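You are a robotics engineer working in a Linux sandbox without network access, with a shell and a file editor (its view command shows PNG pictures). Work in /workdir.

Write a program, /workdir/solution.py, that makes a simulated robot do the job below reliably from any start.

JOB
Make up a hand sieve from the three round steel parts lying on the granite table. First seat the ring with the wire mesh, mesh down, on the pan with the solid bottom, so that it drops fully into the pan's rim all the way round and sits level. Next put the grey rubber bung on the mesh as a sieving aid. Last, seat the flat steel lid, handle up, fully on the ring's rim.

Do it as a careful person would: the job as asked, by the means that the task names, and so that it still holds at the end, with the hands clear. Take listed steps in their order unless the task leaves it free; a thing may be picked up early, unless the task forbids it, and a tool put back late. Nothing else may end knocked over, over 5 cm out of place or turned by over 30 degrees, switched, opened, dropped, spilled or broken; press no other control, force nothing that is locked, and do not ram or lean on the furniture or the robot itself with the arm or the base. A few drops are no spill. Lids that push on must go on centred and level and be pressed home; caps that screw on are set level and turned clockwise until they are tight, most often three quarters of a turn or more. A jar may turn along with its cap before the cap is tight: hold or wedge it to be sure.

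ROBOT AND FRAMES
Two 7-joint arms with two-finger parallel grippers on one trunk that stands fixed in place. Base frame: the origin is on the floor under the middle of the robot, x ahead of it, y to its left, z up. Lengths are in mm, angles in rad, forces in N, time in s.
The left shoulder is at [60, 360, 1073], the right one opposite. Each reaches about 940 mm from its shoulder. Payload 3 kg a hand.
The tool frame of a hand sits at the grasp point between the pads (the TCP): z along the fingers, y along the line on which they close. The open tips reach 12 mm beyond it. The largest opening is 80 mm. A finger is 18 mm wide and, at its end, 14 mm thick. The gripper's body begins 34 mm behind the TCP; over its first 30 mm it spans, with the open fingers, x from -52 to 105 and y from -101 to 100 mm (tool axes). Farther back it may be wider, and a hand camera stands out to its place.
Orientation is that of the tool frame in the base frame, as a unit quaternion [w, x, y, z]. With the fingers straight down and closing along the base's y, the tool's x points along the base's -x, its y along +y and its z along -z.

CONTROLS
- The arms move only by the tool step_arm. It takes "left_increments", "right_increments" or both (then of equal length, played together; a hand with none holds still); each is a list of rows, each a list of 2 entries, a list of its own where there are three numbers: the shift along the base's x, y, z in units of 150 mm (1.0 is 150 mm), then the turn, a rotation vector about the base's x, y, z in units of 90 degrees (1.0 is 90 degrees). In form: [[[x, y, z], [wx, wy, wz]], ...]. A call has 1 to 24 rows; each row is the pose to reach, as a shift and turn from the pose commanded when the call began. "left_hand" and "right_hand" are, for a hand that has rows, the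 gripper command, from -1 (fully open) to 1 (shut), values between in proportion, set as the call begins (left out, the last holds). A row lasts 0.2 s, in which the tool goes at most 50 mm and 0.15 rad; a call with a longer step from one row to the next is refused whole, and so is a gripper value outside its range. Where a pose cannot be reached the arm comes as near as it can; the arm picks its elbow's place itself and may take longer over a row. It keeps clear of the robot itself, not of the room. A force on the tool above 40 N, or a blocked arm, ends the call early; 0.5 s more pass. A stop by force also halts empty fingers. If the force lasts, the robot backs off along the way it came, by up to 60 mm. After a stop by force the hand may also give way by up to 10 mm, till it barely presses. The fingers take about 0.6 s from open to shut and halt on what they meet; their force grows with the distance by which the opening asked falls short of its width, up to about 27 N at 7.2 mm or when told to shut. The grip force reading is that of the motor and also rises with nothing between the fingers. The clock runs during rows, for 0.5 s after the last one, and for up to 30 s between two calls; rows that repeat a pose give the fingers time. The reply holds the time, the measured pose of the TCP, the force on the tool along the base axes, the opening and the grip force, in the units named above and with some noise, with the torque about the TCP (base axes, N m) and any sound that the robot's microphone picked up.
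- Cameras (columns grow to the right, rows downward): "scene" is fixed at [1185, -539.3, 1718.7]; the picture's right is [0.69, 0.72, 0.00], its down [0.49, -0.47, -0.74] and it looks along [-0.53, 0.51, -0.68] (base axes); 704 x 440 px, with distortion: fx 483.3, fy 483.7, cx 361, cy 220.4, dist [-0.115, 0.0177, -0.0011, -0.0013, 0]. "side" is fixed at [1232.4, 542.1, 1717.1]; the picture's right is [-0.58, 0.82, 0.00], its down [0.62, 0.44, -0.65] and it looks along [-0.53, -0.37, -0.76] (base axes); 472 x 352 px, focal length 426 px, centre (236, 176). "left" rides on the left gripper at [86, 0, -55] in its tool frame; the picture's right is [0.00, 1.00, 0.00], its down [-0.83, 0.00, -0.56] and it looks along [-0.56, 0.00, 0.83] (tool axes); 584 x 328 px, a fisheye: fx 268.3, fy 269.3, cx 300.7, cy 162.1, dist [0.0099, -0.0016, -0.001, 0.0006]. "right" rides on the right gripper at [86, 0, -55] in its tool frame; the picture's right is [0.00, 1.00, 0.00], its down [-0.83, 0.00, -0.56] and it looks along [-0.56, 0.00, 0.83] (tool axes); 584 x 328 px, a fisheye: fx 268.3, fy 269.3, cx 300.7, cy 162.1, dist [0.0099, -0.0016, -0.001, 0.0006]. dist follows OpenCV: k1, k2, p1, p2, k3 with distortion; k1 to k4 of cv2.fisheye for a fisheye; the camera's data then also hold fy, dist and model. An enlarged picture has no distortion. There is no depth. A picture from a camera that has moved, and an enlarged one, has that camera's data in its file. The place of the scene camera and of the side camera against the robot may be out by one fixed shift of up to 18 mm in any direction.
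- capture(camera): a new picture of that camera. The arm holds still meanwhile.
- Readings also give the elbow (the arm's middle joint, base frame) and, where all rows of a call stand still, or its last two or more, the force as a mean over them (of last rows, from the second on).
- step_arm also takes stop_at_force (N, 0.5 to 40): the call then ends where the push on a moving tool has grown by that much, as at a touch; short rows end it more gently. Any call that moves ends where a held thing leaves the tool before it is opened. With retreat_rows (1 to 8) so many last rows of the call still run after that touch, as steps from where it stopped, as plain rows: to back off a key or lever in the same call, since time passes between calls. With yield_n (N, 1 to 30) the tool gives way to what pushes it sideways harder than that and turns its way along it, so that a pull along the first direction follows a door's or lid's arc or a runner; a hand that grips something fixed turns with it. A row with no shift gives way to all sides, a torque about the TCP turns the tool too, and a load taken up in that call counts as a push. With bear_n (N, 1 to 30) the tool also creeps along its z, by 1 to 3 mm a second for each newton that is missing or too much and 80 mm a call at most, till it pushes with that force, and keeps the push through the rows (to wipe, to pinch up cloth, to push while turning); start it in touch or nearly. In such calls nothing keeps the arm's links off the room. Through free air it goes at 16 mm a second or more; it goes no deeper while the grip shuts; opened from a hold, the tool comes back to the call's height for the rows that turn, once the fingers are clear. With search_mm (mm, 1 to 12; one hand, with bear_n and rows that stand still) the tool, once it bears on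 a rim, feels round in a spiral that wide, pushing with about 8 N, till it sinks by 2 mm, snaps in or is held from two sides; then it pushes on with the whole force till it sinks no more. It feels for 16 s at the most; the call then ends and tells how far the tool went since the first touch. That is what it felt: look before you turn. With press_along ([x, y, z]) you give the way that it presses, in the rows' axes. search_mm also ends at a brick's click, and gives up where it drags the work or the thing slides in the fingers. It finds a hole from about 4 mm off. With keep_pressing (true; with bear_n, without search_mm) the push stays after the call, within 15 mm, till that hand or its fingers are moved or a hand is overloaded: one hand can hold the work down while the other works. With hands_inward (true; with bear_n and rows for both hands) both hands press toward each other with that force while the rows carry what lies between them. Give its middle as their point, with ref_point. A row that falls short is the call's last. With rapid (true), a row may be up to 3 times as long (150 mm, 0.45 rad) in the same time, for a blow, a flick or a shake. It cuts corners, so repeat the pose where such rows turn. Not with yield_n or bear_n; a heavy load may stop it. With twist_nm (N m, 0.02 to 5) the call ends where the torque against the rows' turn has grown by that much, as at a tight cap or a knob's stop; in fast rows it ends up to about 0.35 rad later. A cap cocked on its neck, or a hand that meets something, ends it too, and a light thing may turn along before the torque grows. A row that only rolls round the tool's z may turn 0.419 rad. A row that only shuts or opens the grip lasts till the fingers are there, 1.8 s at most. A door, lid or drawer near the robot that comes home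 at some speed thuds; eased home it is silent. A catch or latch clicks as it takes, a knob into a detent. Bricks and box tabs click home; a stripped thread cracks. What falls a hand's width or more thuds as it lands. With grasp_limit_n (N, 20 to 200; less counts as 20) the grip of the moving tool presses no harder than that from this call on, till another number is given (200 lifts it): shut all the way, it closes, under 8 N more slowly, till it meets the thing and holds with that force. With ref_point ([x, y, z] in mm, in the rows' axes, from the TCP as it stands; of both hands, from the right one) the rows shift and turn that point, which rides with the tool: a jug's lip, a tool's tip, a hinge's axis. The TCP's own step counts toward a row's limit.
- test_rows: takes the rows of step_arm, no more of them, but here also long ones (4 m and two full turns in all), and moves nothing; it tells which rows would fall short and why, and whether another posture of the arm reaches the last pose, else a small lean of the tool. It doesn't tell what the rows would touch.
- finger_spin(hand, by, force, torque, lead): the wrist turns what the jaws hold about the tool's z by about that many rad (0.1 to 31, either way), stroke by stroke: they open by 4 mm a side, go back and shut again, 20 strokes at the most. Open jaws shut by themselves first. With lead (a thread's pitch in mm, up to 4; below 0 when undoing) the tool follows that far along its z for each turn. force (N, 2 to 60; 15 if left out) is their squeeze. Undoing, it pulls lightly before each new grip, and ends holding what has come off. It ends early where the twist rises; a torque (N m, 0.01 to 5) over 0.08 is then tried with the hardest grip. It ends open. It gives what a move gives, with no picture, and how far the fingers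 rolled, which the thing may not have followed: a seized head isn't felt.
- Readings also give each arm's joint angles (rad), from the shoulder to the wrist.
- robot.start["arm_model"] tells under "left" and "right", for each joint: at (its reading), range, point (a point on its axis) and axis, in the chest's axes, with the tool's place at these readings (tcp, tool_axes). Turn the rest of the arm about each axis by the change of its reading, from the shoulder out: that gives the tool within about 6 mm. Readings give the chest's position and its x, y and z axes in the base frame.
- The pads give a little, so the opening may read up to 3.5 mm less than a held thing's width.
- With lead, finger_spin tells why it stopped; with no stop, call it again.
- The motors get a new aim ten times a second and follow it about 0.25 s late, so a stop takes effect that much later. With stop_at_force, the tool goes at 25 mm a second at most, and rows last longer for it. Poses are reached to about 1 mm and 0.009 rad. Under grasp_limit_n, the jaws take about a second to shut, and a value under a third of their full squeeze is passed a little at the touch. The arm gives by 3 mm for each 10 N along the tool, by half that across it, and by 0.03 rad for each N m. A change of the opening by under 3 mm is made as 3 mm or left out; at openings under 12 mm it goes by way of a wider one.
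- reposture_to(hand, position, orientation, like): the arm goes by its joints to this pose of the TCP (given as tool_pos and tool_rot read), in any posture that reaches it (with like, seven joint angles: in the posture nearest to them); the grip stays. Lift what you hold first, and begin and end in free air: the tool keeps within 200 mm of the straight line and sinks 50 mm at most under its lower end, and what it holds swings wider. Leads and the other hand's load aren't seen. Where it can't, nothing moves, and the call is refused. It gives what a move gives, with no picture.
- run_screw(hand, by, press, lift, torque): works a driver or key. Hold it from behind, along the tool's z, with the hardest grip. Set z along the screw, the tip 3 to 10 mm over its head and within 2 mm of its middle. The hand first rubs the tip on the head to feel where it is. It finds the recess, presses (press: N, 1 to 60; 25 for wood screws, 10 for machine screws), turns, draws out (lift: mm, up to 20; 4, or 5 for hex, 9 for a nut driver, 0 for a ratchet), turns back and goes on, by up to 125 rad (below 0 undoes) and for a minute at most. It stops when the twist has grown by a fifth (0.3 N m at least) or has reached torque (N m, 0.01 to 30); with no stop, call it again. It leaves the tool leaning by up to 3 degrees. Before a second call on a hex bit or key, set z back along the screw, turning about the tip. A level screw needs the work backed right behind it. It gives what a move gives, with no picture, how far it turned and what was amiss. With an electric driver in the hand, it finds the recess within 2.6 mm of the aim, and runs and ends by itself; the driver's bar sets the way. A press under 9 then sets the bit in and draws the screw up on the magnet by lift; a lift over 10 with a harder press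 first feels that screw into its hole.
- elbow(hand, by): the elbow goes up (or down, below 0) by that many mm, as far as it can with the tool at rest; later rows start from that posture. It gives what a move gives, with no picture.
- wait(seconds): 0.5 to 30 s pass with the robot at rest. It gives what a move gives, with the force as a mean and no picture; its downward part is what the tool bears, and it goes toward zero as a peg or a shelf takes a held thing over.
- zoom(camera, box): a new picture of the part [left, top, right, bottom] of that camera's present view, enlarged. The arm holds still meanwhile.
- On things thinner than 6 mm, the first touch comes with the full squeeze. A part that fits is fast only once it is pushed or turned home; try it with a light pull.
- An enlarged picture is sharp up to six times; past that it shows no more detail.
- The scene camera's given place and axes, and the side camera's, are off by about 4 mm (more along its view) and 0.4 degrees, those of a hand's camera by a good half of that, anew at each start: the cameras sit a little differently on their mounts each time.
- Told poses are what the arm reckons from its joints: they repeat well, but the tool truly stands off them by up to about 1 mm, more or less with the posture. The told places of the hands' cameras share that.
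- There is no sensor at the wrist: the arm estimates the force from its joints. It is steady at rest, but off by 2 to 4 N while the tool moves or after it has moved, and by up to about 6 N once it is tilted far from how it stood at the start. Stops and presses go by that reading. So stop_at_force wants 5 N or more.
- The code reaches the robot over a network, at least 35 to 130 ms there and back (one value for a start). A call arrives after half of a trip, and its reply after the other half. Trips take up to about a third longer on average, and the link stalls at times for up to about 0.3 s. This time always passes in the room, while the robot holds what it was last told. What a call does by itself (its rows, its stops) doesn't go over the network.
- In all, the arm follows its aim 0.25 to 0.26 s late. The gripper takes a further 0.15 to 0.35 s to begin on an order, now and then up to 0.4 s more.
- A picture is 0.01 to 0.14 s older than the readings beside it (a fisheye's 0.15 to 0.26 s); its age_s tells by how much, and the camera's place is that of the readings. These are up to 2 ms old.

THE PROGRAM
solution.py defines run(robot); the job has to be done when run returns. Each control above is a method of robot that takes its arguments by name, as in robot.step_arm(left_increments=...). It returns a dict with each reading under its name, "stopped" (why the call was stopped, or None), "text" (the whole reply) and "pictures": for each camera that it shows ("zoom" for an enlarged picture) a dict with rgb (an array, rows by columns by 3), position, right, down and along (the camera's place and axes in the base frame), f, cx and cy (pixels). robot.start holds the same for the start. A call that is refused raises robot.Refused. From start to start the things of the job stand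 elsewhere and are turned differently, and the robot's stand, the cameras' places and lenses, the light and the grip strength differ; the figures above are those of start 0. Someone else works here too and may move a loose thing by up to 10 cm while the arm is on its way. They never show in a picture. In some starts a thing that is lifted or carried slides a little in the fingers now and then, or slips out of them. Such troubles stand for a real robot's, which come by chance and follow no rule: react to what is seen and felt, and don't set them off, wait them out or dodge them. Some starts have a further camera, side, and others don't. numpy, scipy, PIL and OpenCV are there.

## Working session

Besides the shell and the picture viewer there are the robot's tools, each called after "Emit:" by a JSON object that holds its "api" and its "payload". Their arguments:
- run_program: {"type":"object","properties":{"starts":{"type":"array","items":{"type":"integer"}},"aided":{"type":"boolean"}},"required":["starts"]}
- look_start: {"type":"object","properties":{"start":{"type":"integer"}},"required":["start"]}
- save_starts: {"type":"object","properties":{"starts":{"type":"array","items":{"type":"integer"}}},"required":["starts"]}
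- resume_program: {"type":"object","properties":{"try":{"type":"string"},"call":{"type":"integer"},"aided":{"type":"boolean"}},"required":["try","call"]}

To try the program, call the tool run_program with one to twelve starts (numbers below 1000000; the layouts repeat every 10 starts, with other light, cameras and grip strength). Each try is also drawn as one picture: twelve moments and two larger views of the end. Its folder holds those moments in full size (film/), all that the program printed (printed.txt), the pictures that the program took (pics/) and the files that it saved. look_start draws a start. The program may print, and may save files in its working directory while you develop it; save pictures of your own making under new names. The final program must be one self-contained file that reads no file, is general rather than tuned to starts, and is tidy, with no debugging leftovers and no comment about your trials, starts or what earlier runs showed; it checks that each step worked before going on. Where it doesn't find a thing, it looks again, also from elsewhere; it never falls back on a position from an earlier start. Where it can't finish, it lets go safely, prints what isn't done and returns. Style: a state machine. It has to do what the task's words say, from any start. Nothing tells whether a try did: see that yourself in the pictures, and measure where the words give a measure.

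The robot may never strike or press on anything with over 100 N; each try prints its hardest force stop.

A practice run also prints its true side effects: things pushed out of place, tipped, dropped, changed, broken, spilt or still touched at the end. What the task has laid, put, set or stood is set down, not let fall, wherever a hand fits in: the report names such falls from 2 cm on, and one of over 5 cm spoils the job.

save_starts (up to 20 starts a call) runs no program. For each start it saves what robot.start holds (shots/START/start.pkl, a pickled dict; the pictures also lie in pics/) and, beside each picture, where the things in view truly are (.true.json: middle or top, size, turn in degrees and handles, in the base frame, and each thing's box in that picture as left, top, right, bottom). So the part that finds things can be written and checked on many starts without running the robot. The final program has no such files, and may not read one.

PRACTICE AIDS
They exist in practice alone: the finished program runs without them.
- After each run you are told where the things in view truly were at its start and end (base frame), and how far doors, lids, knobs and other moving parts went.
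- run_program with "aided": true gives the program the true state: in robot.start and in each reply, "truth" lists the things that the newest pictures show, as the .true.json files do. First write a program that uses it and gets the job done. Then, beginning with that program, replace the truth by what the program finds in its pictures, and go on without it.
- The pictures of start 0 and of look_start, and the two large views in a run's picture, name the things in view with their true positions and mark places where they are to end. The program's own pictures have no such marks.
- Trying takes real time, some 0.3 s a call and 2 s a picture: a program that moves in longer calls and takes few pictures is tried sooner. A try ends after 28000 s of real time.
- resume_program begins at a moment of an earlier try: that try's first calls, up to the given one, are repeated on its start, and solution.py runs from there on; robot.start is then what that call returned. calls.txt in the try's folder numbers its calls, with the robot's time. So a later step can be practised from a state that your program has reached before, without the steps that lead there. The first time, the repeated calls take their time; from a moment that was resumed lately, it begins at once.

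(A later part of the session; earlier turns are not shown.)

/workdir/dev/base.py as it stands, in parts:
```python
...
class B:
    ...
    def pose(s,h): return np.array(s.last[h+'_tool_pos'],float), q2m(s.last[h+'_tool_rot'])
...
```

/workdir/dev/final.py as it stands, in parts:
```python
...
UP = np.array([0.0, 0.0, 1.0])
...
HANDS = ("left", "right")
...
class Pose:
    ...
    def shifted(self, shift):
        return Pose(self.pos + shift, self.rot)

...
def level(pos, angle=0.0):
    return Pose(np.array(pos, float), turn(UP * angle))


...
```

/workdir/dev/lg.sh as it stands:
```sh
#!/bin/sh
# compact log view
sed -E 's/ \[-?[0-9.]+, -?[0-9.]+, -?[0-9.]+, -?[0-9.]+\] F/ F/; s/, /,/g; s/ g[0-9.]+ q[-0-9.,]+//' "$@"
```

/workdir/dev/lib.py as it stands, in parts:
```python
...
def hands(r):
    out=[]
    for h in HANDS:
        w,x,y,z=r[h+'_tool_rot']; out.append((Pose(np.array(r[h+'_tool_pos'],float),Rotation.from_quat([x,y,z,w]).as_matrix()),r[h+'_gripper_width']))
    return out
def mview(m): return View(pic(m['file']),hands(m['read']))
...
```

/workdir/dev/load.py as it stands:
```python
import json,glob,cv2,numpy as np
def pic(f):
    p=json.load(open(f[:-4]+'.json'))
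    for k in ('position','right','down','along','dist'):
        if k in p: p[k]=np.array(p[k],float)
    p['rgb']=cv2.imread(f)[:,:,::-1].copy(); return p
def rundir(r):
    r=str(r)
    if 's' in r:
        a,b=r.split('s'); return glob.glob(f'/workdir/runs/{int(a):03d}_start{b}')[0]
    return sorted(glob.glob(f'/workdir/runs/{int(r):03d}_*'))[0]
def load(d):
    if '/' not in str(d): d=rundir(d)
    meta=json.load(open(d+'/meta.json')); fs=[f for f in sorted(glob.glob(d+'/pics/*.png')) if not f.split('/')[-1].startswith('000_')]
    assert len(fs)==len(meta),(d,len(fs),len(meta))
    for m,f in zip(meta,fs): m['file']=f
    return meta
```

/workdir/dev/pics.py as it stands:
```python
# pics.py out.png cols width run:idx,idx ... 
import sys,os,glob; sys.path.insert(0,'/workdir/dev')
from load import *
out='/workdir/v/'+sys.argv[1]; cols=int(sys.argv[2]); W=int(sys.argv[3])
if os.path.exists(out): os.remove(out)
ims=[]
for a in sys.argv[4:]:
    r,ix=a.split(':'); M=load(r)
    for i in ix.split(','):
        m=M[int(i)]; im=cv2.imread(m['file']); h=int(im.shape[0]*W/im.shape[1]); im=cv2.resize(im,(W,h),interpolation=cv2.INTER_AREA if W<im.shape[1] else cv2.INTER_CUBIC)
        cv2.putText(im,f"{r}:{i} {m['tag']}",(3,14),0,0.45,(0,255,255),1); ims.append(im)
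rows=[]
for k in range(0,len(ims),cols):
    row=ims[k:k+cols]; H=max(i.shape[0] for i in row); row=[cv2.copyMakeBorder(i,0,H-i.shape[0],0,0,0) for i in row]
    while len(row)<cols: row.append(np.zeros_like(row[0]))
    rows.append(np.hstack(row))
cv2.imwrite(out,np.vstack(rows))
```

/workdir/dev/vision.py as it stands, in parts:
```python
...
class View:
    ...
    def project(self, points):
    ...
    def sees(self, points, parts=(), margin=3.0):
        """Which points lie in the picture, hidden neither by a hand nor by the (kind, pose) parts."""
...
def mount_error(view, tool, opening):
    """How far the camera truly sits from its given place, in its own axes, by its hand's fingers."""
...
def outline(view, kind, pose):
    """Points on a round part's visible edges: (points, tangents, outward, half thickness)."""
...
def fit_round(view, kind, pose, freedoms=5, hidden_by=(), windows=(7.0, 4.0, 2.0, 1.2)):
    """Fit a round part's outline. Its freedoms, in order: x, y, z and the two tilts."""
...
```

Emit:
{"api": "run_program", "payload": {"starts": [4,6], "aided": true}}

```text
start 4: the program ran to its end; ended at 128 s after 80 calls; force stops 0; side effects: none; picture: runs/012_start4/film.png
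truly, at the start (base frame, mm): test sieve middle [698.0, 330.0, 900.0], turned -32.0 degrees; pan sieve rim top [695.0, -45.0, 922.0], turned -5.0 degrees; rubber bung middle [633.0, -217.0, 883.0], turned 49.0 degrees; sieve lid middle [720.0, -370.0, 886.0], turned 180.0 degrees; 850 micron sieve rim top [698.0, 330.0, 922.0], turned -116.0 degrees; receiver pan middle [695.0, -45.0, 900.0], turned 15.0 degrees; screw cap middle [888.0, -170.0, 965.0], turned -97.0 degrees; measuring cylinder middle [885.0, -290.0, 970.0], turned -86.0 degrees; sample jar middle [888.0, -170.0, 920.0], turned -97.0 degrees
truly, at the end (base frame, mm): test sieve middle [695.0, -45.0, 952.0], turned -66.0 degrees; pan sieve rim top [695.0, -45.0, 922.0], turned -5.0 degrees; rubber bung middle [693.0, -44.0, 947.0], turned 94.0 degrees; sieve lid middle [694.0, -44.0, 990.0], turned -15.0 degrees; 850 micron sieve rim top [695.0, -45.0, 974.0], turned -150.0 degrees; screw cap middle [888.0, -170.0, 965.0], turned -97.0 degrees; receiver pan middle [695.0, -45.0, 900.0], turned 15.0 degrees; centrifuge tube middle [895.0, 147.0, 934.0], turned -87.0 degrees; measuring cylinder middle [885.0, -290.0, 970.0], turned -86.0 degrees; centrifuge tube middle [895.0, 189.0, 934.0], turned -92.0 degrees; centrifuge tube middle [895.0, 231.0, 934.0], turned -98.0 degrees; sample jar middle [888.0, -170.0, 920.0], turned -97.0 degrees; centrifuge tube middle [895.0, 273.0, 934.0], turned -93.0 degrees; tube rack middle [895.0, 210.0, 900.0], turned -90.0 degrees
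truly, parts that move: blue pedestal top drawer slides from 0 (shut) to 400 (open) mm: 0 at the start, 0 to 0 on the way, 0 at the end; centrifuge timer knob turns from 0 (shut) to 120 (open) degrees: 0 at the start, 0 to 0 on the way, 0 at the end; centrifuge speed knob turns from 0 (shut) to 210 (open) degrees: 0 at the start, 0 to 0 on the way, 0 at the end; centrifuge start button slides from 0 (shut) to 2 (open) mm: -0 at the start, -0 to -0 on the way, -0 at the end; blue pedestal second drawer slides from 0 (shut) to 400 (open) mm: 0 at the start, 0 to 0 on the way, 0 at the end; sieve shaker power switch turns from -7 (shut) to 7 (open) degrees: -7 at the start, -7 to -7 on the way, -7 at the end; sieve shaker timer knob turns from 0 (shut) to 240 (open) degrees: 0 at the start, 0 to 0 on the way, 0 at the end; sieve shaker amplitude knob turns from 0 (shut) to 180 (open) degrees: 0 at the start, 0 to 0 on the way, 0 at the end
The hand sieve is made up.

start 6: the program ran to its end; ended at 470 s after 302 calls; force stops 0; side effects: none; picture: runs/012_start6/film.png
truly, at the start (base frame, mm): test sieve middle [740.0, 274.0, 900.0], turned 90.0 degrees; pan sieve rim top [758.0, 41.0, 922.0], turned 160.0 degrees; rubber bung middle [847.0, -120.0, 883.0], turned -18.0 degrees; sieve lid middle [739.0, -317.0, 886.0], turned -24.0 degrees; 850 micron sieve rim top [740.0, 274.0, 922.0], turned 6.0 degrees; receiver pan middle [758.0, 41.0, 900.0], turned -180.0 degrees; centrifuge tube middle [945.0, 281.0, 934.0], turned -98.0 degrees; centrifuge tube middle [945.0, 323.0, 934.0], turned -93.0 degrees; centrifuge tube middle [945.0, 239.0, 934.0], turned -92.0 degrees; screw cap middle [938.0, -120.0, 965.0], turned -97.0 degrees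; centrifuge tube middle [945.0, 197.0, 934.0], turned -87.0 degrees
truly, at the end (base frame, mm): test sieve middle [758.0, 41.0, 952.0], turned 77.0 degrees; pan sieve rim top [758.0, 41.0, 922.0], turned 160.0 degrees; rubber bung middle [736.0, 32.0, 947.0], turned -109.0 degrees; sieve lid middle [757.0, 41.0, 990.0], turned -15.0 degrees; 850 micron sieve rim top [758.0, 41.0, 974.0], turned -7.0 degrees; screw cap middle [938.0, -120.0, 965.0], turned -97.0 degrees; receiver pan middle [758.0, 41.0, 900.0], turned -180.0 degrees; centrifuge tube middle [945.0, 197.0, 934.0], turned -87.0 degrees; centrifuge tube middle [945.0, 239.0, 934.0], turned -92.0 degrees; centrifuge tube middle [945.0, 281.0, 934.0], turned -98.0 degrees; measuring cylinder middle [935.0, -240.0, 970.0], turned -86.0 degrees; centrifuge tube middle [945.0, 323.0, 934.0], turned -93.0 degrees; sample jar middle [938.0, -120.0, 920.0], turned -97.0 degrees; tube rack middle [945.0, 260.0, 900.0], turned -90.0 degrees
truly, parts that move: blue pedestal top drawer slides from 0 (shut) to 400 (open) mm: 0 at the start, 0 to 0 on the way, 0 at the end; centrifuge speed knob turns from 0 (shut) to 210 (open) degrees: 0 at the start, 0 to 0 on the way, 0 at the end; centrifuge timer knob turns from 0 (shut) to 120 (open) degrees: 0 at the start, 0 to 0 on the way, 0 at the end; blue pedestal second drawer slides from 0 (shut) to 400 (open) mm: 0 at the start, 0 to 0 on the way, 0 at the end; sieve shaker power switch turns from -7 (shut) to 7 (open) degrees: -7 at the start, -7 to -7 on the way, -7 at the end; sieve shaker amplitude knob turns from 0 (shut) to 180 (open) degrees: 0 at the start, 0 to 0 on the way, 0 at the end; sieve shaker timer knob turns from 0 (shut) to 240 (open) degrees: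 0 at the start, 0 to 0 on the way, 0 at the end
Setback with the lid (sight): repeated corrections did not settle it
Setback with the lid (sight): repeated corrections did not settle it
The hand sieve is made up.
```

```bash
cd /workdir && sh dev/lg.sh runs/012_start4/log.txt | awk '/== lid.approach/{f=1} f' | cut -c1-210; echo; sh dev/lg.sh runs/012_start6/log.txt | awk '/== lid.approach/{f=1} f' | head -60 | cut -c1-210
```

```text
== lid.approach
#46 t78.4 left n22 [603.4,123.8,1220.7] F[0.2,0.5,2.2] w25.8 
#46 t78.4 right n22 [682.7,-310.0,1003.6] F[0.1,-0.2,0.3] w25.6 
#47 capture right pic16 lid.approach sieve[695,-45,952]t0 bung[694,-44,947]t0 lid[720,-370,886]t0 pan[695,-45,900]t0
   scene z870.1 ring(693.9,-45.4,981.8|0.0,0.0) pan(693.9,-45.4,929.8|0.0,0.0) lid(718.8,-370.0,882.1|0.0,0.0) bung(696.9,-54.4,945.8|0.0,0.0)
   plan right (686.3,-309.5,894.1|0.0,0.0) (675.2,-111.6,997.8|0.0,0.0) roll-51,68
== lid.grasp
#48 t80.3 right n4 [686.3,-309.4,938.9] F[0.3,0.0,0.6] w25.6 
#49 t82.5 right n8 [686.2,-309.0,899.6] F[1.4,0.1,-0.5] w25.6 
#50 t84.8 right n11 [685.8,-309.3,893.9] F[0.8,0.1,-0.2] w25.6 stopped in row 9 (right hand): the force on the tool changed by as much as was asked; the commanded pose now l
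#51 t86.5 right n4 [685.9,-309.2,894.1] F[0.8,0.5,-0.3] w3.8 
#52 t89.7 right n13 [685.5,-309.1,1027.2] F[0.1,1.3,-4.7] w3.8 
== lid.sight
#53 t94.8 right n23 [647.5,-338.0,1027.5] F[-0.9,-0.2,-1.9] w3.8 
#54 capture left pic17 lid.sight sieve[695,-45,952]t0 bung[694,-44,947]t0 lid[666,-272,1019]t0 pan[695,-45,900]t0
#55 zoom left pic18 lid.sight sieve[695,-45,952]t0 bung[694,-44,947]t0 lid[666,-272,1019]t0 pan[695,-45,900]t0
#56 t98.5 right n14 [692.7,-114.0,1027.8] F[0.7,0.4,-2.2] w3.8 
   scene z870.5 ring(693.9,-45.4,982.5|0.0,0.0) pan(693.9,-45.4,930.5|0.0,0.0) lid(666.1,-271.7,1015.8|0.0,-0.0) bung(696.9,-54.4,945.8|0.0,0.0)
== lid.align
#57 zoom left pic19 lid.align sieve[695,-45,952]t0 bung[694,-44,947]t0 lid[693,-45,1019]t1 pan[695,-45,900]t0
   measured (692.4,-46.9,1016.0|0.0,0.3) expected (693.9,-45.4,1016.5|0.0,-0.0) base None None
#58 t99.6 right n2 [692.7,-114.2,1028.2] F[0.8,0.0,-2.4] w3.8 
== lid.sight
#59 t103.0 right n14 [666.8,-339.1,1027.7] F[0.9,1.4,-2.6] w3.8 
#60 capture left pic20 lid.sight sieve[695,-45,952]t0 bung[694,-44,947]t0 lid[667,-270,1019]t1 pan[695,-45,900]t0
#61 zoom left pic21 lid.sight sieve[695,-45,952]t0 bung[694,-44,947]t0 lid[667,-270,1019]t1 pan[695,-45,900]t0
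#62 t106.7 right n14 [710.8,-111.7,1027.5] F[0.2,-0.2,-1.8] w3.8 
   scene z870.5 ring(694.1,-45.5,982.5|0.0,0.0) pan(694.1,-45.5,930.5|0.0,0.0) lid(666.1,-271.7,1016.0|0.0,0.3) bung(696.9,-54.4,945.8|0.0,0.0)
== lid.align
#63 zoom left pic22 lid.align sieve[695,-45,952]t0 bung[694,-44,947]t0 lid[693,-45,1019]t1 pan[695,-45,900]t0
   measured (692.5,-46.8,1015.7|-0.2,0.1) expected (693.1,-47.3,1016.1|-0.1,0.3) base (693.4,-45.3,982.8|0.1,-0.0) off1.7 gap29.5
#64 t108.2 right n3 [712.4,-111.0,1011.6] F[1.0,0.1,-2.3] w3.8 
== lid.align
#65 zoom left pic23 lid.align sieve[695,-45,952]t0 bung[694,-44,947]t0 lid[694,-44,1004]t0 pan[695,-45,900]t0
   measured (693.6,-45.6,1000.9|0.2,-0.1) expected (693.4,-45.3,999.8|0.1,-0.0) base (693.4,-45.3,982.8|0.1,-0.0) off0.4 gap14.4
== lid.seat
#66 t109.2 right n2 [711.6,-110.1,1009.4] F[0.1,0.9,-2.0] w3.8 
#67 t111.8 right n11 [711.6,-110.9,999.9] F[0.0,0.6,-2.3] w3.8 stopped in row 10 (right hand): the force on the tool changed by as much as was asked; the commanded pose now 
#68 zoom left pic24 lid.seat sieve[695,-45,952]t0 bung[693,-44,947]t0 lid[694,-44,993]t2 pan[695,-45,900]t0
   measured (692.8,-45.6,989.5|1.7,-0.7) expected (693.2,-45.8,988.6|0.7,-0.1) base (693.4,-45.3,982.8|0.1,-0.0) off0.6 gap5.7
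#69 t113.0 right n3 [711.7,-110.7,1018.2] F[-0.2,1.2,-2.5] w3.8 
== lid.align
#70 zoom left pic25 lid.align sieve[695,-45,952]t0 bung[693,-44,947]t0 lid[694,-44,1011]t1 pan[695,-45,900]t0
   measured (692.9,-45.6,1007.1|1.1,-0.4) expected (692.8,-45.6,1007.5|1.7,-0.7) base (693.4,-45.3,982.8|0.1,-0.0) off0.6 gap22.2
#71 t114.1 right n2 [711.6,-109.9,1011.9] F[1.3,0.9,-2.1] w3.8 
== lid.align
#72 zoom left pic26 lid.align sieve[695,-45,952]t0 bung[693,-44,947]t0 lid[694,-43,1004]t0 pan[695,-45,900]t0
   measured (693.2,-44.8,1000.4|0.1,-0.1) expected (693.4,-45.3,999.8|0.1,-0.0) base (693.4,-45.3,982.8|0.1,-0.0) off0.6 gap13.8
== lid.seat
#73 t115.2 right n2 [711.9,-111.0,1009.3] F[0.7,0.4,-3.4] w3.8 
#74 t118.1 right n11 [711.7,-110.7,998.2] F[0.8,0.7,-2.8] w3.8 stopped in row 11 (right hand): the force on the tool changed by as much as was asked; the commanded pose now 
#75 zoom left pic27 lid.seat sieve[695,-45,952]t0 bung[693,-44,947]t0 lid[694,-44,990]t0 pan[695,-45,900]t0
   measured (693.5,-45.7,986.6|0.2,-0.3) expected (693.2,-44.9,987.0|-0.3,-0.1) base (693.4,-45.3,982.8|0.1,-0.0) off0.4 gap0.3
== lid.release
#76 t119.9 right n4 [711.7,-110.7,998.3] F[0.6,0.5,-0.7] w25.8 
#77 t121.5 right n5 [711.9,-110.9,1057.9] F[0.9,-0.2,0.0] w25.8 
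#78 t127.0 right n24 [606.1,-213.3,1218.2] F[0.0,0.4,-1.3] w25.8 
#79 t127.9 right n2 [604.3,-215.5,1221.0] F[-0.1,0.8,-0.2] w25.8 
== lid.verify
#80 zoom left pic28 lid.verify sieve[695,-45,952]t0 bung[693,-44,947]t0 lid[694,-44,990]t0 pan[695,-45,900]t0
   measured (693.6,-45.6,986.6|0.2,-0.2) expected (693.5,-45.7,986.6|0.2,-0.3) base (693.4,-45.3,982.8|0.1,-0.0) off0.3 gap0.2
   scene z870.5 ring(694.1,-45.5,982.5|0.0,0.0) pan(694.1,-45.5,930.5|0.0,0.0) lid(693.6,-45.6,986.5|0.0,0.0) bung(696.9,-54.4,945.8|0.0,0.0)

== lid.approach
#81 t124.2 left n24 [666.0,208.4,1221.0] F[1.4,1.7,0.2] w25.9 
#81 t124.2 right n24 [685.0,-360.7,1004.2] F[0.5,-1.1,-0.3] w25.9 
#82 t125.0 left n1 [666.0,208.4,1220.9] F[1.4,1.6,0.3] w25.9 
#82 t125.0 right n1 [685.0,-360.7,1004.3] F[0.5,-1.1,-0.3] w25.9 
#83 capture right pic47 lid.approach sieve[758,41,952]t0 bung[736,32,947]t0 lid[739,-317,886]t0 pan[758,41,900]t0
   scene z870.5 ring(755.6,39.6,982.4|0.0,0.0) pan(755.6,39.6,930.4|0.0,0.0) lid(738.4,-318.8,882.5|0.0,0.0) bung(737.6,24.6,946.4|0.0,0.0)
   plan right (683.4,-360.0,894.5|0.0,0.0) (722.1,-20.4,998.4|0.0,0.0) roll-69,-72
== lid.grasp
#84 t126.9 right n4 [683.3,-360.6,939.2] F[-0.6,-1.0,1.0] w25.9 
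#85 t129.0 right n8 [683.4,-360.7,899.7] F[1.1,-0.9,0.8] w25.9 
#86 t131.5 right n11 [683.7,-360.8,894.2] F[1.3,-1.5,0.5] w25.9 stopped in row 9 (right hand): the force on the tool changed by as much as was asked; the commanded pose now l
#87 t133.3 right n4 [683.5,-360.8,894.1] F[0.3,-1.2,0.4] w4.0 
#88 t136.4 right n13 [683.1,-360.7,1028.4] F[0.5,-0.6,-2.6] w4.0 
== lid.sight
#89 t139.2 right n11 [694.3,-246.0,1028.1] F[-0.3,-0.6,-1.5] w4.0 
#90 capture left pic48 lid.sight sieve[758,41,952]t0 bung[736,32,947]t0 lid[728,-185,1020]t0 pan[758,41,900]t0
#91 zoom left pic49 lid.sight sieve[758,41,952]t0 bung[736,32,947]t0 lid[728,-185,1020]t0 pan[758,41,900]t0
#92 t143.0 right n14 [721.9,-20.1,1028.0] F[0.4,-0.6,-2.7] w4.0 
   scene z870.4 ring(755.9,39.4,982.4|0.0,0.0) pan(755.9,39.4,930.4|0.0,0.0) lid(727.8,-186.7,1016.4|0.0,0.0) bung(737.6,24.6,946.4|0.0,0.0)
== lid.align
#93 zoom left pic50 lid.align sieve[758,41,952]t0 bung[736,32,947]t0 lid[754,41,1020]t0 pan[758,41,900]t0
   measured (753.2,40.0,1015.3|0.8,-0.1) expected (755.9,39.4,1016.4|0.0,0.0) base None None
#94 t144.1 right n2 [721.9,-20.3,1028.2] F[0.3,-0.6,-2.8] w4.0 
== lid.sight
#95 t147.5 right n14 [696.7,-246.9,1028.0] F[0.4,-1.5,-2.5] w4.0 
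#96 capture left pic51 lid.sight sieve[758,41,952]t0 bung[736,32,947]t0 lid[730,-186,1020]t0 pan[758,41,900]t0
#97 zoom left pic52 lid.sight sieve[758,41,952]t0 bung[736,32,947]t0 lid[730,-186,1020]t0 pan[758,41,900]t0
#98 t151.3 right n14 [722.1,-19.7,1027.7] F[-0.6,-2.4,-2.7] w4.0 
   scene z870.4 ring(755.9,39.8,982.4|0.0,0.0) pan(755.9,39.8,930.4|0.0,0.0) lid(728.1,-186.9,1015.3|0.8,-0.1) bung(737.6,24.6,946.4|0.0,0.0)
== lid.align
#99 zoom left pic53 lid.align sieve[758,41,952]t0 bung[736,32,947]t0 lid[755,41,1020]t0 pan[758,41,900]t0
   measured (753.6,40.5,1015.0|0.6,-0.1) expected (753.2,40.4,1015.3|0.8,-0.1) base None None
#100 t152.4 right n2 [722.0,-20.0,1028.2] F[-0.6,-2.3,-2.5] w4.0 
== lid.sight
#101 t155.8 right n14 [696.7,-246.9,1028.5] F[-0.6,-1.0,-2.7] w4.0 
#102 capture left pic54 lid.sight sieve[758,41,952]t0 bung[736,32,947]t0 lid[730,-186,1020]t0 pan[758,41,900]t0
#103 zoom left pic55 lid.sight sieve[758,41,952]t0 bung[736,32,947]t0 lid[730,-186,1020]t0 pan[758,41,900]t0
#104 t159.5 right n14 [722.0,-20.3,1027.6] F[0.1,-1.3,-2.6] w4.0 
   scene z870.1 ring(755.9,39.6,982.1|0.0,0.0) pan(755.9,39.6,930.1|0.0,0.0) lid(728.1,-186.5,1015.0|0.6,-0.1) bung(737.6,24.6,946.4|0.0,0.0)
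== lid.align
#105 zoom left pic56 lid.align sieve[758,41,952]t0 bung[736,32,947]t0 lid[755,41,1020]t0 pan[758,41,900]t0
   measured (753.4,39.7,1015.1|0.6,-0.1) expected (753.5,40.3,1014.7|0.6,-0.1) base None None
#106 t160.6 right n2 [722.0,-20.5,1027.7] F[0.1,-1.4,-2.6] w4.0 
== lid.sight
#107 t164.0 right n14 [696.7,-246.9,1028.0] F[-0.3,-0.9,-1.8] w4.0 
#108 capture left pic57 lid.sight sieve[758,41,952]t0 bung[736,32,947]t0 lid[730,-186,1020]t0 pan[758,41,900]t0
#109 zoom left pic58 lid.sight sieve[758,41,952]t0 bung[736,32,947]t0 lid[730,-186,1020]t0 pan[758,41,900]t0
#110 t167.8 right n14 [722.1,-19.8,1027.0] F[0.0,-1.2,-2.6] w4.0 
   scene z869.8 ring(755.9,39.7,981.8|0.0,0.0) pan(755.9,39.7,929.8|0.0,0.0) lid(728.1,-186.7,1015.1|0.6,-0.1) bung(737.6,24.6,946.4|0.0,0.0)
== lid.align
#111 zoom left pic59 lid.align sieve[758,41,952]t0 bung[736,32,947]t0 lid[755,41,1019]t0 pan[758,41,900]t0
   measured (753.7,40.2,1014.6|0.6,-0.2) expected (753.4,39.8,1014.8|0.6,-0.1) base None None
#112 t168.9 right n2 [722.1,-20.0,1027.2] F[0.0,-1.3,-2.6] w4.0 
== lid.sight
#113 t172.3 right n14 [696.4,-247.1,1027.6] F[0.5,-0.7,-1.6] w4.0 
#114 capture left pic60 lid.sight sieve[758,41,952]t0 bung[736,32,947]t0 lid[730,-186,1020]t0 pan[758,41,900]t0
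#115 zoom left pic61 lid.sight sieve[758,41,952]t0 bung[736,32,947]t0 lid[730,-186,1020]t0 pan[758,41,900]t0
#116 t176.1 right n14 [721.7,-19.7,1027.3] F[-0.4,-2.0,-1.3] w4.0 
   scene z869.8 ring(755.9,39.8,981.8|0.0,0.0) pan(755.9,39.8,929.8|0.0,0.0) lid(728.1,-186.6,1014.6|0.6,-0.2) bung(737.6,24.6,946.4|0.0,0.0)
```

View /workdir/runs/012_start4/film.png

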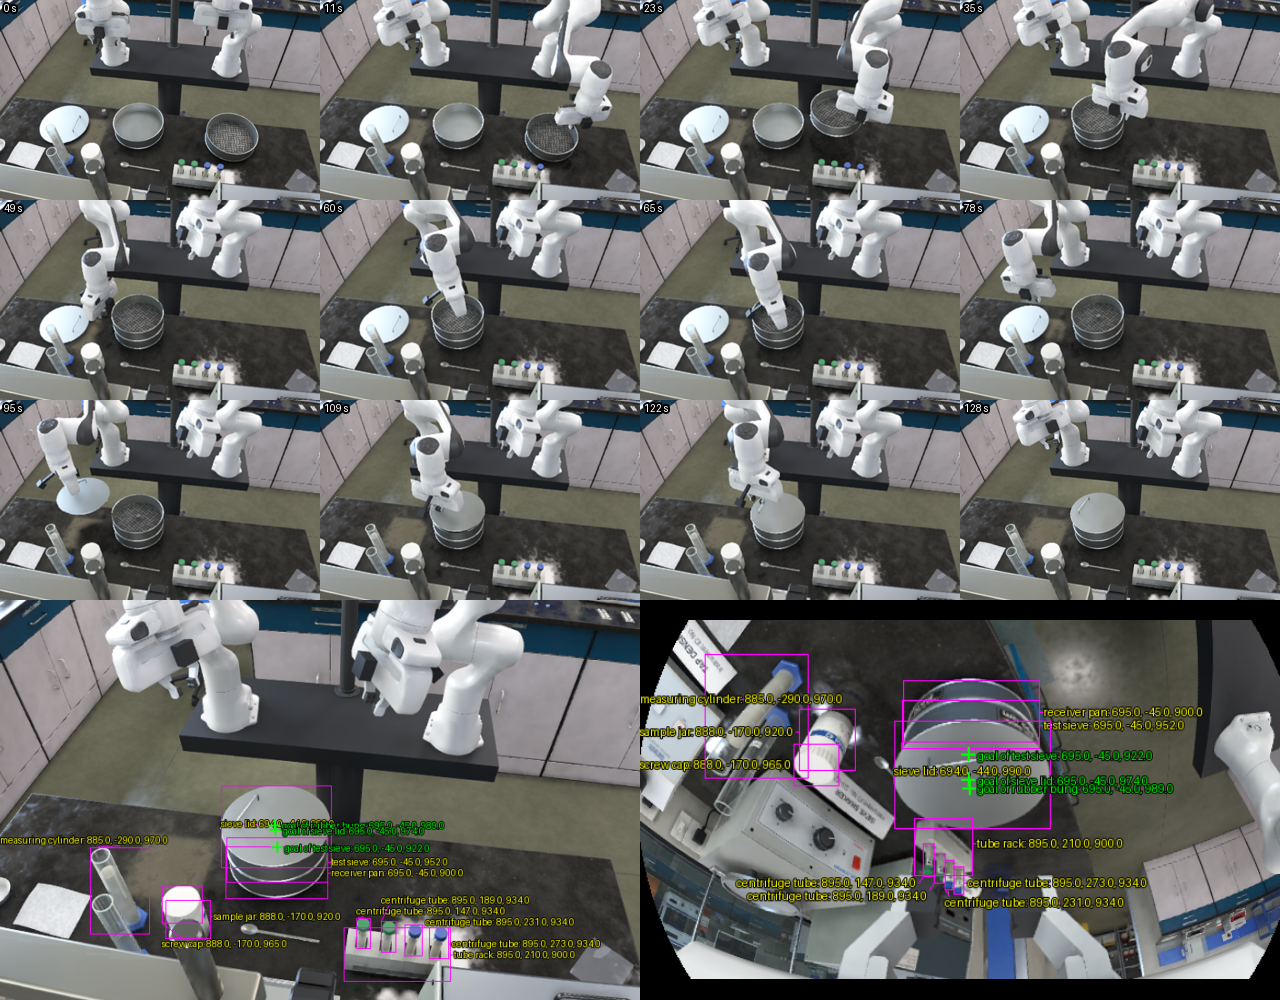

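```bash
cd /workdir && cat > dev/t8.py <<'E'
from lib import *
ims=[]
for r,i,lid,base in ('12s4',19,(692.4,-46.9,1016),(693.4,-45.3,982.8)),('12s4',24,(692.8,-45.6,989.5),(693.4,-45.3,982.8)),('12s6',50,(753.2,40,1015.3),(756.5,40,982.4)):
    M=load(r); m=M[i]; v=mview(m); h=HANDS.index(m['cam']); m0=[x for x in M if x['cam']==m['cam']][0]; v0=mview(m0)
    v.camera=v.camera.shifted(v.camera.rot@mount_error(v0,*v0.hands[h])[0])
    ring=fit_round(v,'lid',level(lid)).pose
    im=v.rgb[:,:,::-1].astype(np.uint8).copy()
    for k,b in ('ring',level(base)),('pan',level(base).shifted(-UP*52)):
        hid=[('lid',ring)]+([('ring',level(base))] if k=='pan' else [])
        pts=outline(v,k,b)[0]; seen=v.sees(pts,hid,margin=2.)
        f=fit_round(v,k,b,2,hid)
        print(r,i,k,seen.sum(),seen[:144].sum(),round(f.support,2),f.pose.pos.round(1),v.size)
        for u,s in zip(v.project(pts),seen):
            if s: cv2.circle(im,tuple(int(round(x)) for x in u),1,(0,255,0) if k=='ring' else (0,0,255),-1)
    ims.append(cv2.resize(im,(640,int(640*im.shape[0]/im.shape[1]))))
h=max(i.shape[0] for i in ims)
cv2.imwrite('/workdir/v/d2.png',np.hstack([cv2.copyMakeBorder(i,0,h-i.shape[0],0,0,0) for i in ims]))
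E
cd dev && python3 t8.py; cd ..; sh dev/lg.sh runs/012_start6/log.txt | awk '/== lid.approach/{exit} 1' | grep -v "^#.* zoom\|capture" | cut -c1-170 | head -120
```

```text
12s4 19 ring 85 44 0.68 [693.3 -45.3 982.8] [584 584]
12s4 19 pan 39 0 1.0 [693.8 -46.2 930.8] [584 584]
12s4 24 ring 41 0 1.0 [693.5 -44.9 982.8] [584 584]
12s4 24 pan 39 0 1.0 [693.9 -46.2 930.8] [584 584]
12s6 50 ring 81 40 0.72 [756.9  39.7 982.4] [584 584]
12s6 50 pan 39 0 1.0 [756.1  40.  930.4] [584 584]
== ring.survey
#1 t2.0 left n7 [599.7,230.0,1186.6] F[2.5,1.4,-0.1] w79.9 
#1 t2.0 right n7 [600.4,-230.0,1186.7] F[0.5,-1.5,-0.5] w79.9 
   mount [ 0.8 -0.2  0.3] 0.95
   mount [-1.   0.5  3.4] 0.96
   bung plain up 0.64[849,-125,881] 0.58[1006,168,881] 0.55[979,353,881]
   bung plain up 0.65[849,-122,881] 0.56[943,-247,881] 0.52[978,-248,881]
   bung zoom up 0.65[848,-120,881]
   bung zoom lying 0.39[848,-119,878]
   bung zoom up 0.38[843,-118,881]
   bung zoom lying 0.27[836,-137,878]
   bung zoom up 0.31[998,171,881]
   bung zoom lying 0.36[1008,170,878]
   bung plain lying 0.63[859,632,878] 0.63[852,-128,878] 0.62[1011,167,878]
   bung plain lying 0.64[851,-121,878] 0.60[943,-247,878] 0.53[979,-248,878]
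   bung zoom up 0.63[848,-120,881]
   bung zoom lying 0.38[850,-120,878]
   bung zoom up 0.27[872,630,881]
   bung zoom lying 0.47[857,633,878]
   bung zoom up 0.39[843,-118,881]
   bung zoom lying 0.24[835,-136,878]
   scene z868.3 ring(740.8,272.8,928.0|0.0,0.0) pan(758.9,38.2,928.1|0.0,0.0) lid(737.8,-318.0,880.3|0.0,0.0)
== ring.approach
#10 t16.6 left n17 [715.4,368.6,997.8] F[0.3,1.4,0.4] w36.2 
#10 t16.6 right n17 [669.2,-131.6,1220.5] F[-1.0,-2.3,0.2] w36.5 
   scene z869.0 ring(740.0,273.1,929.0|0.0,0.0) pan(758.9,38.2,928.1|0.0,0.0) lid(737.8,-318.0,880.3|0.0,0.0)
   plan left (714.3,368.8,909.0|0.0,0.0) (758.9,137.2,960.1|0.0,0.0) roll59,63
== ring.grasp
#12 t18.2 left n3 [714.2,368.8,954.6] F[2.4,1.2,-0.4] w36.2 
#13 t20.4 left n8 [714.1,368.9,915.2] F[1.0,0.8,0.4] w36.2 
#14 t22.0 left n5 [714.6,369.0,909.1] F[2.7,0.9,0.5] w36.2 
#15 t23.9 left n4 [714.6,369.0,909.2] F[2.3,0.7,0.2] w3.8 
#16 t26.5 left n10 [714.3,369.6,990.5] F[1.4,-0.1,-4.2] w4.0 
== ring.sight
#17 t27.9 left n4 [731.7,359.5,990.1] F[0.9,0.5,-4.0] w4.0 
#20 t31.4 left n13 [759.4,140.0,990.3] F[0.4,2.5,-4.0] w4.0 
   scene z868.3 ring(731.6,260.5,1010.1|0.0,0.0) pan(759.6,40.9,928.3|0.0,0.0) lid(737.8,-318.0,880.3|0.0,0.0)
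== ring.align
   measured (763.5,42.0,1011.2|0.2,-0.3) expected (759.6,40.9,1010.3|0.0,0.0) base (758.5,39.7,930.4|0.0,0.0) off5.4 gap29.4
#22 t32.7 left n3 [755.2,138.4,974.5] F[0.0,-0.1,-2.7] w4.0 
== ring.align
   measured (759.4,39.6,996.0|0.3,0.3) expected (758.5,39.8,995.4|0.0,0.0) base (758.5,39.7,930.4|0.0,0.0) off1.0 gap14.3
== ring.seat
#24 t33.8 left n2 [753.8,138.4,972.1] F[0.6,-0.2,-3.2] w4.0 
#25 t36.6 left n11 [753.8,138.9,961.1] F[1.0,-0.1,-1.1] w3.8 stopped in row 11 (left hand): the force on the tool changed by as much as was asked; the commanded pose now 
   measured (758.2,40.0,982.8|0.2,0.4) expected (758.7,40.9,983.3|0.1,0.4) base (758.5,39.7,930.4|0.0,0.0) off0.4 gap1.1
== ring.release
#27 t38.5 left n4 [754.1,138.0,961.2] F[1.6,-0.1,0.9] w35.8 
#28 t40.1 left n5 [754.2,138.1,1021.2] F[2.1,0.0,0.8] w35.8 
#29 t44.9 left n21 [669.4,210.1,1220.6] F[1.6,0.1,0.6] w35.8 
== ring.verify
   measured (758.4,40.0,982.4|0.2,0.4) expected (758.2,40.0,982.8|0.2,0.4) base (758.5,39.7,930.4|0.0,0.0) off0.2 gap0.6
   scene z869.0 ring(758.4,40.0,981.0|0.0,0.0) pan(758.4,40.0,929.0|0.0,0.0) lid(737.8,-318.0,880.3|0.0,0.0)
== bung.approach
   scene z869.0 ring(758.4,40.0,981.0|0.0,0.0) pan(758.4,40.0,929.0|0.0,0.0) lid(737.8,-318.0,880.3|0.0,0.0)
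== bung.survey
#31 t48.7 left n16 [600.2,229.2,1186.2] F[2.8,1.7,-0.5] w79.9 
#31 t48.7 right n16 [599.9,-229.2,1186.0] F[0.7,0.0,0.2] w79.6 
   mount [ 0.8 -0.3  0. ] 0.97
   mount [-1.   0.4  3.4] 0.96
   patch 0.30 [701.  -6. 946.]
   patch 0.27 [707.  99. 946.]
   bung plain up 0.83[841,252,883] 0.68[1003,168,883] 0.61[1005,214,883]
   bung plain up 0.64[847,-123,883] 0.58[942,-247,883] 0.52[976,-248,883]
   bung zoom up 0.50[833,251,883]
   bung zoom lying 0.55[836,251,880]
   bung zoom up 0.35[1004,171,883]
   bung zoom lying 0.40[1007,172,880]
   bung zoom up 0.31[844,-121,883]
   bung zoom lying 0.58[850,-119,880]
   bung plain lying 0.83[844,252,880] 0.67[1007,167,880] 0.64[827,310,880]
   bung plain lying 0.63[848,-122,880] 0.61[941,-247,880] 0.55[978,-248,880]
   bung zoom up 0.45[834,251,883]
   bung zoom lying 0.50[836,250,880]
   bung zoom up 0.37[1008,171,883]
   bung zoom lying 0.39[1005,171,880]
   bung zoom up 0.35[811,318,883]
   bung zoom lying 0.39[819,316,880]
#42 t63.0 left n10 [664.4,391.9,1176.1] F[1.3,0.3,0.5] w79.9 
#42 t63.0 right n10 [664.7,-392.4,1175.4] F[1.0,-0.5,-0.4] w79.6 
   mount [ 0.7 -0.3 -0.3] 0.94
   mount [-1.1  0.4  3.6] 0.99
   patch 0.00 [756.  46. 982.]
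   patch 0.00 [756.  46. 982.]
   bung plain up 0.62[1000,330,883] 0.50[1009,389,883] 0.49[927,338,883]
   bung plain up 0.54[627,55,883] 0.50[940,-243,883] 0.49[630,176,883]
   bung zoom up 0.31[999,330,883]
   bung zoom lying 0.29[1001,325,880]
   bung zoom up 0.46[625,49,883]
   bung zoom lying 0.37[623,56,880]
   bung zoom up 0.15[1001,371,883]
   bung zoom lying 0.31[1005,395,880]
   bung plain lying 0.64[1002,328,880] 0.54[930,339,880] 0.53[1006,393,880]
   bung plain lying 0.61[944,-122,880] 0.61[988,-84,880] 0.60[967,-256,880]
   bung zoom up 0.31[999,330,883]
   bung zoom lying 0.38[1003,329,880]
   bung zoom up 0.27[930,-109,883]
   bung zoom lying 0.36[932,-103,880]
   bung zoom up 0.10[970,-74,883]
   bung zoom lying 0.26[973,-68,880]
#53 t75.8 left n11 [669.1,206.0,1163.5] F[3.5,1.2,1.0] w79.9 
#53 t75.8 right n11 [669.0,-205.9,1163.1] F[-0.5,-1.9,0.3] w79.6 
   mount [ 0.8 -0.3 -0.3] 1.02
   mount [-1.   0.5  3.4] 1.00
   patch 0.31 [704.  -5. 946.]
   patch 0.28 [719. 100. 946.]
   bung plain up 0.59[632,370,883] 0.48[930,178,883] 0.42[939,346,883]
   bung plain up 0.83[848,-122,883] 0.57[938,-248,883] 0.53[629,45,883]
   bung zoom up 0.78[847,-121,883]
   bung zoom lying 0.34[849,-121,880]
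   scene z870.5 ring(758.0,39.6,982.4|0.0,0.0) pan(758.6,39.6,930.4|0.0,0.0) lid(738.9,-318.3,882.5|0.0,0.0) bung(846.6,-120.6,883.5|0.0,0.0)
== bung.approach
#59 t84.7 left n24 [668.3,208.5,1221.0] F[1.9,0.7,-0.4] w48.1 
#59 t84.7 right n24 [824.8,-127.8,1120.1] F[0.1,-0.8,0.0] w47.5 
#60 t87.3 left n10 [668.3,208.5,1221.0] F[2.4,0.7,-0.2] w48.1 
#60 t87.3 right n10 [845.7,-121.4,973.8] F[-0.1,-1.4,-0.1] w47.5 
   bung zoom up 0.37[847,-120,883]
   bung zoom lying 0.31[845,-122,880]
   bung plain up 0.60[847,-120,883] 0.46[923,-53,883] 0.45[921,-65,883]
   bung zoom up 0.69[847,-121,883]
```

View /workdir/v/d2.png

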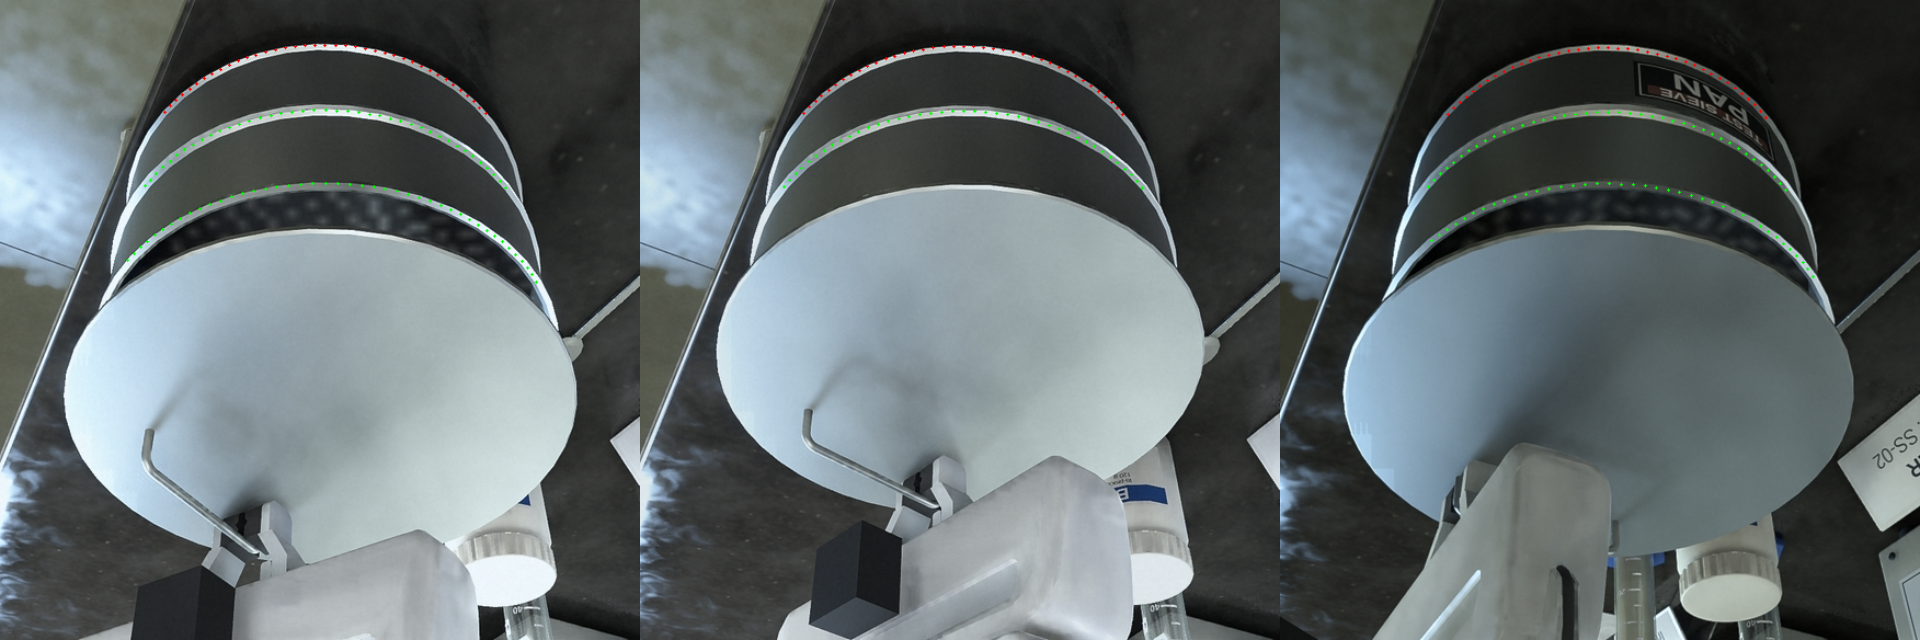

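```bash
cd /workdir && sh dev/lg.sh runs/012_start6/log.txt | awk '/== lid.approach/{exit} 1' | grep -A1 "zoom right\|== bung" | grep -v "^--" | cut -c1-60 | paste -sd' ' | sed 's/#/\n#/g' | cut -c1-130; sh dev/lg.sh runs/012_start6/log.txt | awk '/== lid.approach/{exit} 1' | tail -42 | cut -c1-200
```

```text
#4 zoom right pic2 ring.survey sieve[740,274,900]t0 bung[847    bung zoom up 0.65[848,-120,881] 
#7 zoom right pic5 ring.survey sieve[740,274,900]t0 bung[847    bung zoom up 0.63[848,-120,881] 
#19 zoom right pic10 ring.sight sieve[736,261,980]t1 bung[84 
#20 t31.4 left n13 [759.4,140.0,990.3] F[0.4,2.5,-4.0] w4.0  
#21 zoom right pic11 ring.align sieve[763,42,980]t1 bung[847    measured (763.5,42.0,1011.2|0.2,-0.3) expected (759.6,40. 
#23 zoom right pic12 ring.align sieve[759,40,965]t0 bung[847    measured (759.4,39.6,996.0|0.3,0.3) expected (758.5,39.8, 
#26 zoom right pic13 ring.seat sieve[758,40,952]t0 bung[847,    measured (758.2,40.0,982.8|0.2,0.4) expected (758.7,40.9, 
#30 zoom right pic14 ring.verify sieve[758,41,952]t0 bung[84    measured (758.4,40.0,982.4|0.2,0.4) expected (758.2,40.0, == bung.
#31 t48.7 left n16 [600.2,229.2,1186.2] F[2.8,1.7,-0.5] w79. 
#35 zoom right pic18 bung.survey sieve[758,41,952]t0 bung[84    patch 0.27 [707.  99. 946.] 
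#38 zoom right pic21 bung.survey sieve[758,41,952]t0 bung[84    bung zoom up 0.31[844,-121,883] 
#46 zoom right pic28 bung.survey sieve[758,41,952]t0 bung[84    patch 0.00 [756.  46. 982.] 
#48 zoom right pic30 bung.survey sieve[758,41,952]t0 bung[84    bung zoom up 0.46[625,49,883] 
#51 zoom right pic33 bung.survey sieve[758,41,952]t0 bung[84    bung zoom up 0.27[930,-109,883] 
#52 zoom right pic34 bung.survey sieve[758,41,952]t0 bung[84    bung zoom up 0.10[970,-74,883] 
#57 zoom right pic38 bung.survey sieve[758,41,952]t0 bung[84    patch 0.28 [719. 100. 946.] 
#58 zoom right pic39 bung.survey sieve[758,41,952]t0 bung[84    bung zoom up 0.78[847,-121,883] == bung.approach 
#59 t84.7 left n24 [668.3,208.5,1221.0] F[1.9,0.7,-0.4] w48. 
#62 zoom right pic41 bung.approach sieve[758,41,952]t0 bung[    bung zoom up 0.37[847,-120,883] 
#63 zoom right pic42 bung.approach sieve[758,41,952]t0 bung[    bung zoom up 0.69[847,-121,883] == bung.grasp 
#64 t89.9 right n6 [845.9,-121.1,940.3] F[-0.3,-1.4,-0.2] w4 == bung.sight 
#69 t103.3 right n19 [742.2,-95.0,1029.5] F[-0.5,-0.4,0.5] w == bung.place 
#72 t107.4 right n4 [733.6,24.4,990.1] F[0.3,-1.3,0.0] w16.9 == bung.release 
#75 t113.1 right n4 [733.7,24.8,962.1] F[-0.2,-2.5,0.1] w47. == bung.verify 
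#78 capture left pic44 bung.verify sieve[758,41,952]t0 bung[
   bung zoom lying 0.34[849,-121,880]
   scene z870.5 ring(758.0,39.6,982.4|0.0,0.0) pan(758.6,39.6,930.4|0.0,0.0) lid(738.9,-318.3,882.5|0.0,0.0) bung(846.6,-120.6,883.5|0.0,0.0)
== bung.approach
#59 t84.7 left n24 [668.3,208.5,1221.0] F[1.9,0.7,-0.4] w48.1 
#59 t84.7 right n24 [824.8,-127.8,1120.1] F[0.1,-0.8,0.0] w47.5 
#60 t87.3 left n10 [668.3,208.5,1221.0] F[2.4,0.7,-0.2] w48.1 
#60 t87.3 right n10 [845.7,-121.4,973.8] F[-0.1,-1.4,-0.1] w47.5 
#61 capture right pic40 bung.approach sieve[758,41,952]t0 bung[847,-120,883]t0 lid[739,-317,886]t0 pan[758,41,900]t0
#62 zoom right pic41 bung.approach sieve[758,41,952]t0 bung[847,-120,883]t0 lid[739,-317,886]t0 pan[758,41,900]t0
   bung zoom up 0.37[847,-120,883]
   bung zoom lying 0.31[845,-122,880]
   bung plain up 0.60[847,-120,883] 0.46[923,-53,883] 0.45[921,-65,883]
#63 zoom right pic42 bung.approach sieve[758,41,952]t0 bung[847,-120,883]t0 lid[739,-317,886]t0 pan[758,41,900]t0
   bung zoom up 0.69[847,-121,883]
   bung zoom lying 0.32[844,-122,880]
   scene z870.5 ring(758.0,39.6,982.4|0.0,0.0) pan(758.6,39.6,930.4|0.0,0.0) lid(738.9,-318.3,882.5|0.0,0.0) bung(847.3,-120.6,883.5|0.0,0.0)
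   plan right (845.9,-121.4,895.3|14.1,7.4) (736.3,24.2,961.2|4.3,7.4) roll87,-15
== bung.grasp
#64 t89.9 right n6 [845.9,-121.1,940.3] F[-0.3,-1.4,-0.2] w47.5 
#65 t92.0 right n8 [846.2,-121.0,900.8] F[-0.3,-0.8,-0.2] w47.5 
#66 t93.6 right n5 [846.4,-121.1,895.1] F[-0.1,-1.3,0.5] w47.5 
#67 t95.5 right n4 [846.3,-121.1,897.1] F[0.3,-0.8,4.0] w16.9 
#68 t98.8 right n14 [845.6,-121.0,1030.0] F[-0.9,-0.1,-1.4] w16.9 
== bung.sight
#69 t103.3 right n19 [742.2,-95.0,1029.5] F[-0.5,-0.4,0.5] w16.9 
#70 capture left pic43 bung.sight sieve[758,41,952]t0 bung[743,-92,1017]t17 lid[739,-317,886]t0 pan[758,41,900]t0
#71 t106.0 right n9 [733.8,24.5,1029.6] F[0.4,-1.7,-0.1] w16.9 
   scene z870.4 ring(755.6,39.6,982.4|0.0,0.0) pan(755.6,39.6,930.4|0.0,0.0) lid(738.9,-318.3,882.5|0.0,0.0) bung(741.8,-92.4,1018.6|3.6,-21.1)
== bung.place
#72 t107.4 right n4 [733.6,24.4,990.1] F[0.3,-1.3,0.0] w16.9 
#73 t109.2 right n6 [733.6,24.8,967.0] F[-0.4,-2.0,-0.7] w16.9 
#74 t111.3 right n10 [733.8,24.8,962.0] F[0.1,-2.7,1.0] w16.9 stopped in row 8 (right hand): the force on the tool changed by as much as was asked; the commanded pose now l
== bung.release
#75 t113.1 right n4 [733.7,24.8,962.1] F[-0.2,-2.5,0.1] w47.9 
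#76 t114.7 right n5 [733.7,24.4,1022.1] F[1.0,-0.8,0.3] w47.9 
#77 t118.5 right n16 [665.4,-130.3,1220.3] F[0.4,-0.6,-1.1] w47.9 
== bung.verify
#78 capture left pic44 bung.verify sieve[758,41,952]t0 bung[736,32,947]t0 lid[739,-317,886]t0 pan[758,41,900]t0
#79 capture right pic45 bung.verify sieve[758,41,952]t0 bung[736,32,947]t0 lid[739,-317,886]t0 pan[758,41,900]t0
#80 zoom left pic46 bung.verify sieve[758,41,952]t0 bung[736,32,947]t0 lid[739,-317,886]t0 pan[758,41,900]t0
   patch 0.90 [738.  25. 946.]
   scene z870.4 ring(755.6,39.6,982.4|0.0,0.0) pan(755.6,39.6,930.4|0.0,0.0) lid(738.9,-318.3,882.5|0.0,0.0) bung(737.6,24.6,946.4|0.0,0.0)
```

```bash
cd /workdir && python3 dev/pics.py d3.png 5 300 12s6:2,21,39,41,42,19,30,20,25,3
```

```text
(no output)
```

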